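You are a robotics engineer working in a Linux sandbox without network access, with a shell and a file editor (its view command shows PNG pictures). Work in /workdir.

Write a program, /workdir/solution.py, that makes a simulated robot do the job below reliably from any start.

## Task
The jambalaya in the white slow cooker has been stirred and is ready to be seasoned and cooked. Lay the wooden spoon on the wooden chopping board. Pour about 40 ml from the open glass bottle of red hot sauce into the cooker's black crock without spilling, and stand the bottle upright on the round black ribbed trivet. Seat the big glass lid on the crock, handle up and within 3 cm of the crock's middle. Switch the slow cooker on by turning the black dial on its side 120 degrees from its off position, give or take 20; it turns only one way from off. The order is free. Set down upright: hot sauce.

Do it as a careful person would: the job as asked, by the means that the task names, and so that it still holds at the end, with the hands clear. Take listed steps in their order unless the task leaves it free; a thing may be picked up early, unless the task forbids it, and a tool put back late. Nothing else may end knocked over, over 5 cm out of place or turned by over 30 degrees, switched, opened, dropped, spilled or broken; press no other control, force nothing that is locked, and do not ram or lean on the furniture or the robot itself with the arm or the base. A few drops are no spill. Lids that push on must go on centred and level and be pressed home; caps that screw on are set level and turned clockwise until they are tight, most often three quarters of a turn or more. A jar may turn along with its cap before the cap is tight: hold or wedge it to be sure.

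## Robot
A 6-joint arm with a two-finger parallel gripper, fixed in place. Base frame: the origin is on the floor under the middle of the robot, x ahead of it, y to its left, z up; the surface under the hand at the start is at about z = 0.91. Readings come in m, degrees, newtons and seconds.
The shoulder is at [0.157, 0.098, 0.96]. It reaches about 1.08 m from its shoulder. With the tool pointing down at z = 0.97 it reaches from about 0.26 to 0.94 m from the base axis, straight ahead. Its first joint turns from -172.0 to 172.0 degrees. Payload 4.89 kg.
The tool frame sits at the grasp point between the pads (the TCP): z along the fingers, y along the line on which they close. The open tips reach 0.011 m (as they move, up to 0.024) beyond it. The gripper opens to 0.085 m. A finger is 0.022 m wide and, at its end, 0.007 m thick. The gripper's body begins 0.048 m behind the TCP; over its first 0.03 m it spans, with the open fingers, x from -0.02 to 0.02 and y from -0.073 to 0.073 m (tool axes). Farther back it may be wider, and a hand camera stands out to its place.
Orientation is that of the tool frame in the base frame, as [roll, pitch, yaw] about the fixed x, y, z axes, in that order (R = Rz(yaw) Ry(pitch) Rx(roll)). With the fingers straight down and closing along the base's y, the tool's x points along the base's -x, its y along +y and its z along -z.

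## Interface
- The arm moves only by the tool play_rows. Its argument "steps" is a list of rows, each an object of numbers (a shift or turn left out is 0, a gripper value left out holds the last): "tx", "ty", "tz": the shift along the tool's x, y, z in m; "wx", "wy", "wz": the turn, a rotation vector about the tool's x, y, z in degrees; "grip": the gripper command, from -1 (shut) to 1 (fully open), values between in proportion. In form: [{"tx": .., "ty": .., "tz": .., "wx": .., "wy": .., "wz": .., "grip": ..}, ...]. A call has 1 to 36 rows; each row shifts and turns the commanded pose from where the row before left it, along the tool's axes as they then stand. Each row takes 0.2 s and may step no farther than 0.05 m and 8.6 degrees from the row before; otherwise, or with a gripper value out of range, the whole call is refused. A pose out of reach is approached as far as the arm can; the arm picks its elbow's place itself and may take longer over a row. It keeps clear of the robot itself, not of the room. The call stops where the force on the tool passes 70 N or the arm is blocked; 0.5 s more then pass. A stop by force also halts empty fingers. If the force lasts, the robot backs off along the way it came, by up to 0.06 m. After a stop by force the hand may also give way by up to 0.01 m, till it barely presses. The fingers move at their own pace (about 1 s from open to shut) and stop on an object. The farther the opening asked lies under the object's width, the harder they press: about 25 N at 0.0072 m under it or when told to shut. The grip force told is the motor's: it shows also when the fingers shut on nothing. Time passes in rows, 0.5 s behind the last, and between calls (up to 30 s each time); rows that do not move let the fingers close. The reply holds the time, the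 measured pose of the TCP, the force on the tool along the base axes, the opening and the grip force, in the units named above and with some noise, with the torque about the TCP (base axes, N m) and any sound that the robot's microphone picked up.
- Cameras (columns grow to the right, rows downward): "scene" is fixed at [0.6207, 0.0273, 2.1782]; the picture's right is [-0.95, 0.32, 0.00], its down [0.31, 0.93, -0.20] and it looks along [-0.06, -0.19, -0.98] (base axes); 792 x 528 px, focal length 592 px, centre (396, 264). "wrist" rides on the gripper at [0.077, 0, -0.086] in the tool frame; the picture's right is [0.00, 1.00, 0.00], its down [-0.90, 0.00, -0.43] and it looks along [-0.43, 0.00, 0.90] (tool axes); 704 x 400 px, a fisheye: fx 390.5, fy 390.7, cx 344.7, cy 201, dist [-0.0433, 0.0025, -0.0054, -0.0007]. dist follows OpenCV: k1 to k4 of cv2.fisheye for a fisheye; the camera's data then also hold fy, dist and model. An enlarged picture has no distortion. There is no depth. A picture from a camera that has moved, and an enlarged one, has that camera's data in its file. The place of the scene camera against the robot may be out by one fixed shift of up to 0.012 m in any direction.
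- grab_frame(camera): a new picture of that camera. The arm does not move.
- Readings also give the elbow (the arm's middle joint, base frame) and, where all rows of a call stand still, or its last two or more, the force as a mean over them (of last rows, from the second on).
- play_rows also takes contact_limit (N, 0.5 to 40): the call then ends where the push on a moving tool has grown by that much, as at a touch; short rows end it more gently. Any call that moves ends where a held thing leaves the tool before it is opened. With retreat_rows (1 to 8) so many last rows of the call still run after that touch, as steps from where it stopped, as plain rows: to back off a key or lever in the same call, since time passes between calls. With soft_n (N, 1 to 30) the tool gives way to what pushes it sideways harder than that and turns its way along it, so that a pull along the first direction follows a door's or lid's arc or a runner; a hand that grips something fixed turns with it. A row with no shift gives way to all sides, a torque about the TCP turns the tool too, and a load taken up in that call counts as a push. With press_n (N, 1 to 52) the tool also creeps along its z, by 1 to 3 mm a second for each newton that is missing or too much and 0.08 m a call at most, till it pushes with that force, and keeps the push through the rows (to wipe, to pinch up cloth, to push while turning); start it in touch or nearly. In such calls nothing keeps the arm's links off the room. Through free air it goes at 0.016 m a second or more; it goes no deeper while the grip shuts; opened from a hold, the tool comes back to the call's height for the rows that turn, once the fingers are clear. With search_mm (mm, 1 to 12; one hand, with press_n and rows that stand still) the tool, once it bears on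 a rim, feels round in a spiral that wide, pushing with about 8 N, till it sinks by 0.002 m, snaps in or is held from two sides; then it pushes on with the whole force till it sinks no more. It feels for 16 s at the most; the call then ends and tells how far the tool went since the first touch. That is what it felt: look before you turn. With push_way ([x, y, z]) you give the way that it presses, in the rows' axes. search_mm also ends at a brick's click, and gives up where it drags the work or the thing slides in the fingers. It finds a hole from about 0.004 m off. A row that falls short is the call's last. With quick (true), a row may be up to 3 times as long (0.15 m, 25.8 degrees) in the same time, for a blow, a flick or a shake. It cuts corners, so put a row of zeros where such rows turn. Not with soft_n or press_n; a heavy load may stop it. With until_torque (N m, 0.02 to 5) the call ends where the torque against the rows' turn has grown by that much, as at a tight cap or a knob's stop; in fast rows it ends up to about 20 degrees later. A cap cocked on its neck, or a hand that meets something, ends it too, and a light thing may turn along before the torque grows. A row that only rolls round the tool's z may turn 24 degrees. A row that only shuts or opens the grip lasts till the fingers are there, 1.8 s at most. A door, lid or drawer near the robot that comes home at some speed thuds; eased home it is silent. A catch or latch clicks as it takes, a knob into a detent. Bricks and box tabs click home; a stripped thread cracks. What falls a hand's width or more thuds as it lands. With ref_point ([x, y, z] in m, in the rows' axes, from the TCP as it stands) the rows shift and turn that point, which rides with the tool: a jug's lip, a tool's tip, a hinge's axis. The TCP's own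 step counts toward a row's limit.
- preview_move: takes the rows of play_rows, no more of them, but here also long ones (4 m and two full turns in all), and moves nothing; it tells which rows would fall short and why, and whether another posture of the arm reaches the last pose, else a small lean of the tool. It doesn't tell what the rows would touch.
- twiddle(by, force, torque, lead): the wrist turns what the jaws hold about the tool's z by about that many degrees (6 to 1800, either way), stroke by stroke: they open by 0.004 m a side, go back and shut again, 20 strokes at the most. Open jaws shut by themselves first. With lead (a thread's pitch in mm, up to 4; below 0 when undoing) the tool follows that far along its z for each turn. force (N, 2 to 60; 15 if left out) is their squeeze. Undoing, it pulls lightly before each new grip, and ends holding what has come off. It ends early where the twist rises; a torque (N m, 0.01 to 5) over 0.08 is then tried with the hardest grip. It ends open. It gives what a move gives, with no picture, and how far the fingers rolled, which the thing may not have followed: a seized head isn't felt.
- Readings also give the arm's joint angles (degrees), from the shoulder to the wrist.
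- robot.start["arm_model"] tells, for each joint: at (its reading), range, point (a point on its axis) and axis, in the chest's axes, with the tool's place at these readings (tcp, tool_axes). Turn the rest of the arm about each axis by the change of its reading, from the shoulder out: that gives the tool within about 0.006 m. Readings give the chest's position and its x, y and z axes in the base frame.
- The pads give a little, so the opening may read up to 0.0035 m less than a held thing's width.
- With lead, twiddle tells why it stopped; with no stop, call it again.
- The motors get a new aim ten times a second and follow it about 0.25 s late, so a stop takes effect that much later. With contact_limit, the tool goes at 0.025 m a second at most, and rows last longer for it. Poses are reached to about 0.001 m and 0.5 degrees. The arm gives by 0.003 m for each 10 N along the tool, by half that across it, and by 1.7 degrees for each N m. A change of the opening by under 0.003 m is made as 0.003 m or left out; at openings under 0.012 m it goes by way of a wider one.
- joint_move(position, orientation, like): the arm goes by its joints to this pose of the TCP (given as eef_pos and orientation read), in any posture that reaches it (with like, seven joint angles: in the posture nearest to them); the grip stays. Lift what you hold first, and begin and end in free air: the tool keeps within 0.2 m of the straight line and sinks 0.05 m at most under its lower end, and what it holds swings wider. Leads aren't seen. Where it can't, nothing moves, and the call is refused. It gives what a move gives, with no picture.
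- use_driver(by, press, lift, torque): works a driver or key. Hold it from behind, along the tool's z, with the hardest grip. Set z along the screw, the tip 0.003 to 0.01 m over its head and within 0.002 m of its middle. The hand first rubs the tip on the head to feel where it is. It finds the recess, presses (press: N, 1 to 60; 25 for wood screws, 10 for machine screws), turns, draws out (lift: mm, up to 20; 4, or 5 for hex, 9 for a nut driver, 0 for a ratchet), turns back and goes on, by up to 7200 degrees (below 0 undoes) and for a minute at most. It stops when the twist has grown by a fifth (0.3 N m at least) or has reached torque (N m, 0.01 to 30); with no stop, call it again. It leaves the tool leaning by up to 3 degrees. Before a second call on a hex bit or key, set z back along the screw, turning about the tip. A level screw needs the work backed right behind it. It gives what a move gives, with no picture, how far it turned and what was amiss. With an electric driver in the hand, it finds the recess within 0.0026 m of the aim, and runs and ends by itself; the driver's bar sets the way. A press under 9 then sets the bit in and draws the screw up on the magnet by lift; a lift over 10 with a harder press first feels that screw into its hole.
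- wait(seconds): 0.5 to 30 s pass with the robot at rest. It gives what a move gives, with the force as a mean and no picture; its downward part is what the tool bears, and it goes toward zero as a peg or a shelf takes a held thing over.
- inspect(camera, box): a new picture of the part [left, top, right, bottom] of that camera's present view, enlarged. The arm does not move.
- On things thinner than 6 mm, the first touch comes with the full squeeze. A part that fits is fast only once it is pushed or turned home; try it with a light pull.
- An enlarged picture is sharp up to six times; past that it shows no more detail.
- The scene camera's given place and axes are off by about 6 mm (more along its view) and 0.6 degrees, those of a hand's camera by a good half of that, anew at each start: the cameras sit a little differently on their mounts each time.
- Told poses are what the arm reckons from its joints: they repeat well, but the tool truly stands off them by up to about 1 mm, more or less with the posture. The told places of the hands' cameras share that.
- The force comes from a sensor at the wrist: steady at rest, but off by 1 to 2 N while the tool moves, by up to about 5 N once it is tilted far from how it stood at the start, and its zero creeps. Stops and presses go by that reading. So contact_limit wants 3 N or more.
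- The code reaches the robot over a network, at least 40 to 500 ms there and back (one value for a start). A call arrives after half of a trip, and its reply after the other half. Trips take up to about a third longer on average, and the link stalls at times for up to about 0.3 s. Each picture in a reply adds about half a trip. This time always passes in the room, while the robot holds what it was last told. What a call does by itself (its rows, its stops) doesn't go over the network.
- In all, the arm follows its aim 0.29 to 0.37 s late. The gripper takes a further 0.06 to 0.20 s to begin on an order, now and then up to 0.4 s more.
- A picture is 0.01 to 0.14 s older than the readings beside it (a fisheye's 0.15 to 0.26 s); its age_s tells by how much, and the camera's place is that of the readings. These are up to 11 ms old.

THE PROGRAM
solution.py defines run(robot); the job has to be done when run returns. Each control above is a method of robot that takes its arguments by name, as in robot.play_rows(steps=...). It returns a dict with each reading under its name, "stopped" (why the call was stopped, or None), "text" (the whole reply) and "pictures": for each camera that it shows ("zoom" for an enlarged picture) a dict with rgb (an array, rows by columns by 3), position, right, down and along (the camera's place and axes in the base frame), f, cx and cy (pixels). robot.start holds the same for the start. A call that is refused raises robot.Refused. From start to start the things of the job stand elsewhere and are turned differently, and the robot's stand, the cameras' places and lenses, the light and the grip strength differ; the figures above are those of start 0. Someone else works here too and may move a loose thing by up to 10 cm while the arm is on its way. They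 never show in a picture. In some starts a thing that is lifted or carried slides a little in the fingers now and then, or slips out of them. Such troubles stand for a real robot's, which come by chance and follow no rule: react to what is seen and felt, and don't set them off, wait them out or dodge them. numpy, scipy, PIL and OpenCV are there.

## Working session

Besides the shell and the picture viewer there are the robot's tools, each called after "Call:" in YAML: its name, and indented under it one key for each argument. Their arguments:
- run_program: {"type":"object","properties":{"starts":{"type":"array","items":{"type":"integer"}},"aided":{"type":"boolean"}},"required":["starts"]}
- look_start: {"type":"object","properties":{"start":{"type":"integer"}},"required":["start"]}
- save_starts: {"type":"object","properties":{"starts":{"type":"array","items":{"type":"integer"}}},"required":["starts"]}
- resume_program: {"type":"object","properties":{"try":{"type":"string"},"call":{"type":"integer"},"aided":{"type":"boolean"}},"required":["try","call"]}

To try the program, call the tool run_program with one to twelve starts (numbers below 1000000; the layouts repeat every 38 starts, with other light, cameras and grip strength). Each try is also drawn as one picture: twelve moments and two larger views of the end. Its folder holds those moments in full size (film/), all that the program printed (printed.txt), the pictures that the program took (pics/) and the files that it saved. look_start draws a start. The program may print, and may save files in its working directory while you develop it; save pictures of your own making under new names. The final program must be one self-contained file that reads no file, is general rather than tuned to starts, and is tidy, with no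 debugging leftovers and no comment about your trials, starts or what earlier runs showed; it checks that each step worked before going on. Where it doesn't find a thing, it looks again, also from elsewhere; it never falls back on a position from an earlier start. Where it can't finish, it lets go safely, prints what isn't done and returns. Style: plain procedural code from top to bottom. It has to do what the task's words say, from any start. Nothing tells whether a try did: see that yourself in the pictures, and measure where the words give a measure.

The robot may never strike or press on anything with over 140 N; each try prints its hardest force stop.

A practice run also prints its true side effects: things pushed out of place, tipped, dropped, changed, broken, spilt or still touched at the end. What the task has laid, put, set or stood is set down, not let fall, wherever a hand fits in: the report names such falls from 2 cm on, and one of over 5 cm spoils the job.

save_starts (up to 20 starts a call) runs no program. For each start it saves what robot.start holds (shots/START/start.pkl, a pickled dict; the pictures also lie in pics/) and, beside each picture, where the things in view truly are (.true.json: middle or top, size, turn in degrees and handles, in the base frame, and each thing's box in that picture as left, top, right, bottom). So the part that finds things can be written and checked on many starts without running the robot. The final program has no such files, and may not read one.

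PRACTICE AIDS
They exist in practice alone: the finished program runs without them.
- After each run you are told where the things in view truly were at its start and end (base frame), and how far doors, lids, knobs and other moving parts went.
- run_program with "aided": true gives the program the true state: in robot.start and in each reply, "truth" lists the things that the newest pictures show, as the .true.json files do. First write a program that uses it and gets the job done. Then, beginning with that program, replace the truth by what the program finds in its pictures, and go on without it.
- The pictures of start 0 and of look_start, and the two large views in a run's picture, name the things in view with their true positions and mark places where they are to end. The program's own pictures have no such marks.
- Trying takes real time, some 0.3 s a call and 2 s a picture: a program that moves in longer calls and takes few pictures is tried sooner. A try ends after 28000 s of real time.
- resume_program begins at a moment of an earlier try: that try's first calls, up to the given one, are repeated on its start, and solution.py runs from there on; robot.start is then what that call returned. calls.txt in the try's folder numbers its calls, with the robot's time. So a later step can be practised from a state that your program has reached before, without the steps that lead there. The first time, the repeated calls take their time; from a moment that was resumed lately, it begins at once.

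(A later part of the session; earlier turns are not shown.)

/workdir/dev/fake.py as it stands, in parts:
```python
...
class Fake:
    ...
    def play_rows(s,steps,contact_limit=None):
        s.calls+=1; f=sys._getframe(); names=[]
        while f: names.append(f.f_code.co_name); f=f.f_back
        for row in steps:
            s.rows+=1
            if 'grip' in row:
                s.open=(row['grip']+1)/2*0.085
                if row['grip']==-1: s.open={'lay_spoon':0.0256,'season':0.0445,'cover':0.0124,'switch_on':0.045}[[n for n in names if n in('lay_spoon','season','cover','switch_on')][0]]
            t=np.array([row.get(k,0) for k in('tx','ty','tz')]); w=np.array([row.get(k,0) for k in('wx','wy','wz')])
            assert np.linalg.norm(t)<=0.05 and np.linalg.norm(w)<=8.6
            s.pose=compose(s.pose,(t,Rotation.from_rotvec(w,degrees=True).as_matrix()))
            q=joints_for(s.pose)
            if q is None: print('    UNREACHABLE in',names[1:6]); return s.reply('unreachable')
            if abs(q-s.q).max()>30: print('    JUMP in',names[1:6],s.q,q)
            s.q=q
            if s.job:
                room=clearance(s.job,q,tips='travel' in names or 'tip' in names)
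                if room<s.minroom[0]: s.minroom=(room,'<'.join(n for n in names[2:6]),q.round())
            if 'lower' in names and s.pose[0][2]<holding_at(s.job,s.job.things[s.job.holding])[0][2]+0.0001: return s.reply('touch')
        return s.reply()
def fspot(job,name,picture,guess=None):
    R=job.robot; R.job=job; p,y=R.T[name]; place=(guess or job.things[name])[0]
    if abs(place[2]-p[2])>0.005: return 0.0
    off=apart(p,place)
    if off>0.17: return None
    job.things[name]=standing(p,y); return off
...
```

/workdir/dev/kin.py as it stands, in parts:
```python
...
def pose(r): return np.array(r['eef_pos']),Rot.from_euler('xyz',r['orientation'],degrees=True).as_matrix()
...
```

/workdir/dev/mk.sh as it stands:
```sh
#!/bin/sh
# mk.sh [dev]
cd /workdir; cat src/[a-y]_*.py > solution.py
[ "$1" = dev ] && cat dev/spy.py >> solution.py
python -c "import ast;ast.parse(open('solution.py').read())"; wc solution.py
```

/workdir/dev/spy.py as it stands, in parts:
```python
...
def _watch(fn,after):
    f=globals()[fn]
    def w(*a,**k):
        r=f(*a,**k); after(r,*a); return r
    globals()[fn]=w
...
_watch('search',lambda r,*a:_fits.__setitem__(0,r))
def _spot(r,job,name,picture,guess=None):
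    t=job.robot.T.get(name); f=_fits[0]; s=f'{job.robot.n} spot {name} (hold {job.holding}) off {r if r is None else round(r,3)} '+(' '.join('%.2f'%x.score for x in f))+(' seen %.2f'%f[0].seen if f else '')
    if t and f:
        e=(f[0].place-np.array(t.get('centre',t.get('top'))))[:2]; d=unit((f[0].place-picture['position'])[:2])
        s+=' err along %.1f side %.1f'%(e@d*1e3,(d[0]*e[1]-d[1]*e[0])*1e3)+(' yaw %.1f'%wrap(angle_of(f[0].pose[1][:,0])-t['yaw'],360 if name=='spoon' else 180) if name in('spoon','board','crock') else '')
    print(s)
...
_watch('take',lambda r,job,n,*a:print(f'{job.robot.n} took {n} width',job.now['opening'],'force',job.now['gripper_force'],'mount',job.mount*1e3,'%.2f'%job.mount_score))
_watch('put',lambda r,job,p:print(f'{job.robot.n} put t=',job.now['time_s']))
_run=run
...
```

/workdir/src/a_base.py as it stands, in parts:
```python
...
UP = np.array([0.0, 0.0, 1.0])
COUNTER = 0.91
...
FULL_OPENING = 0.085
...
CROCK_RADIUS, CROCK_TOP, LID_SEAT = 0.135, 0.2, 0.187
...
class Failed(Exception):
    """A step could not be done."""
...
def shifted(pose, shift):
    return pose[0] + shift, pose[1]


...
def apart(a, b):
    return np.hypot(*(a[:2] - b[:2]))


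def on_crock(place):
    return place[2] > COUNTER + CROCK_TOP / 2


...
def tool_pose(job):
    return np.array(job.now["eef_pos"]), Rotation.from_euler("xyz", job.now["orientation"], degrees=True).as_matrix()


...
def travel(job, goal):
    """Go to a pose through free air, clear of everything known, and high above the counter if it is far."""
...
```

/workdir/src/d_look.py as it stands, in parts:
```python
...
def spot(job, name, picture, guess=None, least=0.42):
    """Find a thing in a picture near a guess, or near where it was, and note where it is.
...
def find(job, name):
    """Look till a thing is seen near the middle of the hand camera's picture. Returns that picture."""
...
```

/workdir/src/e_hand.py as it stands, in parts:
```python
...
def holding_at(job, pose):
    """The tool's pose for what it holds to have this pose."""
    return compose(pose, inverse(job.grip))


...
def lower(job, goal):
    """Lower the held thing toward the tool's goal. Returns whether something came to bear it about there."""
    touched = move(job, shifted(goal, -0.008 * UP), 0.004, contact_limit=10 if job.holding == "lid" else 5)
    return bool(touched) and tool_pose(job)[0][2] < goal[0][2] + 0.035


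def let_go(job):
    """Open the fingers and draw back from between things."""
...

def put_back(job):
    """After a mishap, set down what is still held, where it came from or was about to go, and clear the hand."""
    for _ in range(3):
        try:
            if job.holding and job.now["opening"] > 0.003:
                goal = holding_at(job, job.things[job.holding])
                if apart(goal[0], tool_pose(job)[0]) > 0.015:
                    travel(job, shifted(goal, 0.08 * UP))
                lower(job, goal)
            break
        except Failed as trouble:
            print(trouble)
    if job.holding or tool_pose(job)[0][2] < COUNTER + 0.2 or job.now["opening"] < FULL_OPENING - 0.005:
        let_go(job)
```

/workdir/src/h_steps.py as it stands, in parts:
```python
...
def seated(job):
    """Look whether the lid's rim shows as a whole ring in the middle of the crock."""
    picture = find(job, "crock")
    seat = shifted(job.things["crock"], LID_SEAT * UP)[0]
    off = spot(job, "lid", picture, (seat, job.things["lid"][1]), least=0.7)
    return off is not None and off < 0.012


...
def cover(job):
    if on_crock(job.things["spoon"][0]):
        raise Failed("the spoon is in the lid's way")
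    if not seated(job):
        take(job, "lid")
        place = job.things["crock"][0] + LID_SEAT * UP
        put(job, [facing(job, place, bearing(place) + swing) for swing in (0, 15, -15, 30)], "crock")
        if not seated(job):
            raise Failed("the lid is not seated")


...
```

```bash
cd /workdir && python - <<'E'
def sub(f,a,b):
    s=open(f).read(); assert s.count(a)==1,(f,a,s.count(a)); open(f,'w').write(s.replace(a,b))
H='src/h_steps.py'
sub(H,'''    """Look whether the lid's rim shows as a whole ring in the middle of the crock."""
    picture = find(job, "crock")
    seat = shifted(job.things["crock"], LID_SEAT * UP)[0]
    off = spot(job, "lid", picture, (seat, job.things["lid"][1]), least=0.7)
    return off is not None and off < 0.012
''','''    """Look at the crock, and whether the lid lies in the middle of it."""
    picture = find(job, "crock")
    place, rotation = job.things.get("lid", job.things["crock"])
    off = on_crock(place) and spot(job, "lid", picture, (job.things["crock"][0] + LID_SEAT * UP, rotation))
    return bool(off) and off < 0.012
''')
sub(H,'''    if on_crock(job.things["spoon"][0]):
        raise Failed("the spoon is in the lid's way")
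''','''    if "spoon" not in job.things or on_crock(job.things["spoon"][0]):
        raise Failed("the spoon is in the lid's way")
''')
s=open('src/e_hand.py').read()
s=s[:s.index('def put_back')]+'''def put_back(job):
    """After a mishap, set down what is still held where it came from, or else right here, and clear the hand."""
    for way_back in (True, True, False):
        try:
            if job.holding and job.now["opening"] > 0.003:
                goal = holding_at(job, job.things[job.holding])
                if way_back and apart(goal[0], tool_pose(job)[0]) > 0.015:
                    travel(job, shifted(goal, 0.11 * UP))
                here = tool_pose(job)
                lower(job, shifted(here, (goal[0] - here[0]) * UP))
            break
        except Failed as trouble:
            print(trouble)
    if job.holding or tool_pose(job)[0][2] < COUNTER + 0.2 or job.now["opening"] < FULL_OPENING - 0.005:
        let_go(job)
'''
open('src/e_hand.py','w').write(s)
sub('dev/spy.py','def _spot(r,job,name,picture,guess=None):','def _spot(r,job,name,picture,guess=None,*a):')
sub('dev/spy.py',"_watch('put',lambda r,job,p:","_watch('put',lambda r,job,*p:")
sub('dev/fake.py','def fspot(job,name,picture,guess=None):','def fspot(job,name,picture,guess=None,least=0):')
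sub('dev/fake.py','''    if abs(place[2]-p[2])>0.005: return 0.0''','''    if abs(place[2]-p[2])>0.005: return 0.001''')
sub('dev/fake.py',"s.pose[0][2]<holding_at(s.job,s.job.things[s.job.holding])[0][2]+0.0001","s.pose[0][2]<sys._getframe(3).f_locals['goal'][0][2]+0.0001")
E
dev/mk.sh dev; cd dev; python fake.py 0 0 2>&1 | cut -c1-170
```

```text
 1186  7216 57657 solution.py
0  Done. 38 ml were poured.
      rows 716 room 0.010 ('tip<ftip<pour<season', array([ -45.,   33.,   62.,   -2.,   24., -101.])) 1.3s
1  Done. 38 ml were poured.
      rows 737 room 0.010 ('tip<ftip<pour<season', array([ -48.,   35.,   58.,   -4.,   24., -102.])) 1.0s
2  Done. 38 ml were poured.
      rows 698 room 0.010 ('tip<ftip<gauge<pour', array([ -48.,   35.,   58.,   -4.,   24., -102.])) 1.2s
3  Done. 38 ml were poured.
      rows 763 room 0.010 ('tip<ftip<gauge<pour', array([ -45.,   33.,   62.,   -2.,   24., -101.])) 1.2s
4  Done. 38 ml were poured.
      rows 707 room 0.010 ('tip<ftip<pour<season', array([ -45.,   43.,   45.,   -9.,   22., -102.])) 0.9s
5  Done. 39 ml were poured.
      rows 732 room 0.010 ('tip<ftip<pour<season', array([ -48.,   46.,   39.,  -11.,   21., -102.])) 1.2s
6  Done. 39 ml were poured.
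      rows 703 room 0.010 ('tip<ftip<pour<season', array([ -48.,   47.,   38.,  -14.,   21., -103.])) 1.2s
7  Done. 38 ml were poured.
      rows 727 room 0.010 ('tip<ftip<pour<season', array([ -53.,   42.,   47.,   -8.,   22., -102.])) 0.9s
8  Done. 38 ml were poured.
      rows 719 room 0.010 ('tip<ftip<pour<season', array([ -48.,   35.,   58.,   -3.,   24., -102.])) 1.3s
9  Done. 38 ml were poured.
      rows 722 room 0.010 ('tip<ftip<pour<season', array([ -48.,   35.,   59.,   -2.,   24., -101.])) 1.3s
10  Done. 38 ml were poured.
      rows 746 room 0.010 ('tip<ftip<pour<season', array([ -51.,   38.,   54.,   -5.,   23., -102.])) 1.0s
11  Done. 38 ml were poured.
      rows 724 room 0.010 ('tip<ftip<pour<season', array([-48.,  48.,  36., -10.,  43., -98.])) 1.2s
12  Done. 37 ml were poured.
      rows 715 room 0.010 ('tip<ftip<pour<season', array([ -48.,   35.,   59.,   -2.,   24., -101.])) 1.2s
13  Done. 38 ml were poured.
      rows 719 room 0.008 ('move<let_go<put<season', array([-103.,  -18.,  125.,   57.,   50., -151.])) 1.3s
14  Done. 38 ml were poured.
      rows 709 room 0.010 ('tip<ftip<pour<season', array([ -45.,   43.,   45.,  -10.,   22., -102.])) 1.0s
15  Done. 38 ml were poured.
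      rows 730 room 0.010 ('tip<ftip<gauge<pour', array([ -42.,   41.,   49.,   -8.,   22., -102.])) 0.9s
16  Done. 39 ml were poured.
      rows 741 room 0.010 ('tip<ftip<pour<season', array([-41.,  39.,  52.,  -3.,  40., -99.])) 1.1s
17  Done. 38 ml were poured.
      rows 725 room 0.010 ('tip<ftip<pour<season', array([ -45.,   30.,   66.,   -2.,   19., -103.])) 1.1s
18  Done. 37 ml were poured.
      rows 723 room 0.010 ('tip<ftip<pour<season', array([ -48.,   35.,   58.,   -3.,   24., -102.])) 1.2s
19  Done. 38 ml were poured.
      rows 750 room 0.010 ('tip<ftip<pour<season', array([-41.,  39.,  52.,  -4.,  40., -98.])) 1.0s
20  Done. 38 ml were poured.
      rows 729 room 0.010 ('tip<ftip<gauge<pour', array([ -45.,   43.,   44.,  -10.,   22., -102.])) 0.9s
21  Done. 39 ml were poured.
      rows 707 room 0.010 ('tip<ftip<pour<season', array([-48.,  44.,  43.,  -7.,  38., -99.])) 1.0s
22  Done. 38 ml were poured.
      rows 722 room 0.010 ('tip<ftip<pour<season', array([   4.,   34.,   61.,   -3.,   24., -101.])) 0.9s
23  Done. 38 ml were poured.
      rows 700 room 0.010 ('tip<ftip<pour<season', array([ -48.,   35.,   58.,   -4.,   24., -102.])) 1.2s
24  Done. 38 ml were poured.
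      rows 745 room 0.010 ('tip<ftip<pour<season', array([ -45.,   51.,   31.,  -14.,   32., -100.])) 0.9s
25  Done. 37 ml were poured.
      rows 731 room 0.010 ('tip<ftip<pour<season', array([ -45.,   31.,   65.,   -4.,   19., -104.])) 1.0s
26  Done. 39 ml were poured.
      rows 710 room 0.010 ('tip<ftip<pour<season', array([ -45.,   32.,   63.,   -0.,   24., -101.])) 1.1s
27  Done. 39 ml were poured.
      rows 721 room 0.010 ('tip<ftip<pour<season', array([ -51.,   44.,   43.,   -7.,   33., -100.])) 1.1s
28  Done. 37 ml were poured.
      rows 710 room 0.010 ('tip<ftip<pour<season', array([-48.,  48.,  36., -10.,  43., -98.])) 1.2s
29  Done. 38 ml were poured.
      rows 712 room 0.010 ('tip<ftip<pour<season', array([-45.,  38.,  53.,  -4.,  34., -99.])) 1.1s
30  Done. 38 ml were poured.
      rows 726 room 0.010 ('tip<ftip<pour<season', array([ -51.,   41.,   49.,   -7.,   28., -100.])) 0.9s
31  Done. 39 ml were poured.
      rows 714 room 0.010 ('tip<ftip<pour<season', array([ -48.,   47.,   38.,  -14.,   21., -103.])) 0.8s
32  Done. 38 ml were poured.
      rows 712 room 0.010 ('tip<ftip<pour<season', array([ -48.,   47.,   38.,  -12.,   21., -102.])) 0.9s
33  Done. 38 ml were poured.
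      rows 740 room 0.010 ('tip<ftip<pour<season', array([ -48.,   47.,   38.,  -12.,   21., -102.])) 0.9s
34  Done. 38 ml were poured.
      rows 717 room 0.010 ('tip<ftip<pour<season', array([-48.,  44.,  43.,  -7.,  38., -99.])) 1.1s
35  Done. 38 ml were poured.
      rows 717 room 0.000 ('move<let_go<put<season', array([-107.,  -15.,  123.,   62.,   46., -147.])) 1.1s
36  Done. 38 ml were poured.
      rows 725 room 0.010 ('tip<ftip<pour<season', array([ -42.,   41.,   49.,   -8.,   22., -102.])) 1.0s
37  Done. 38 ml were poured.
      rows 710 room 0.010 ('tip<ftip<pour<season', array([ -45.,   32.,   62.,   -1.,   24., -101.])) 1.3s
```

```bash
cd /workdir && python - <<'E'
def sub(f,a,b):
    s=open(f).read(); assert s.count(a)==1,(f,a,s.count(a)); open(f,'w').write(s.replace(a,b))
sub('src/h_steps.py','''    place, rotation = job.things.get("lid", job.things["crock"])
    off = on_crock(place) and spot(job, "lid", picture, (job.things["crock"][0] + LID_SEAT * UP, rotation))
    return bool(off) and off < 0.012
''','''    if "lid" not in job.things or not on_crock(job.things["lid"][0]):
        return False
    return spot(job, "lid", picture) is not None and apart(job.things["lid"][0], job.things["crock"][0]) < 0.012
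''')
E
dev/mk.sh dev; cat > dev/brief.sh <<'E'
#!/bin/sh
# brief.sh 'runs/020*' : the notable lines of each try
for d in $1; do echo "=== $d"; grep -v "tip \|dial reach\|heard click" $d/printed.txt | awk '/ spot /{ for(i=1;i<=NF;i++) if($i=="off"){o=$(i+1);s=$(i+2)}; if(o=="None"||s<0.55||o>0.03||$5!="None)") print; next} {print}' | cut -c1-200; done
E
chmod +x dev/brief.sh
```

```text
 1186  7214 57651 solution.py
```

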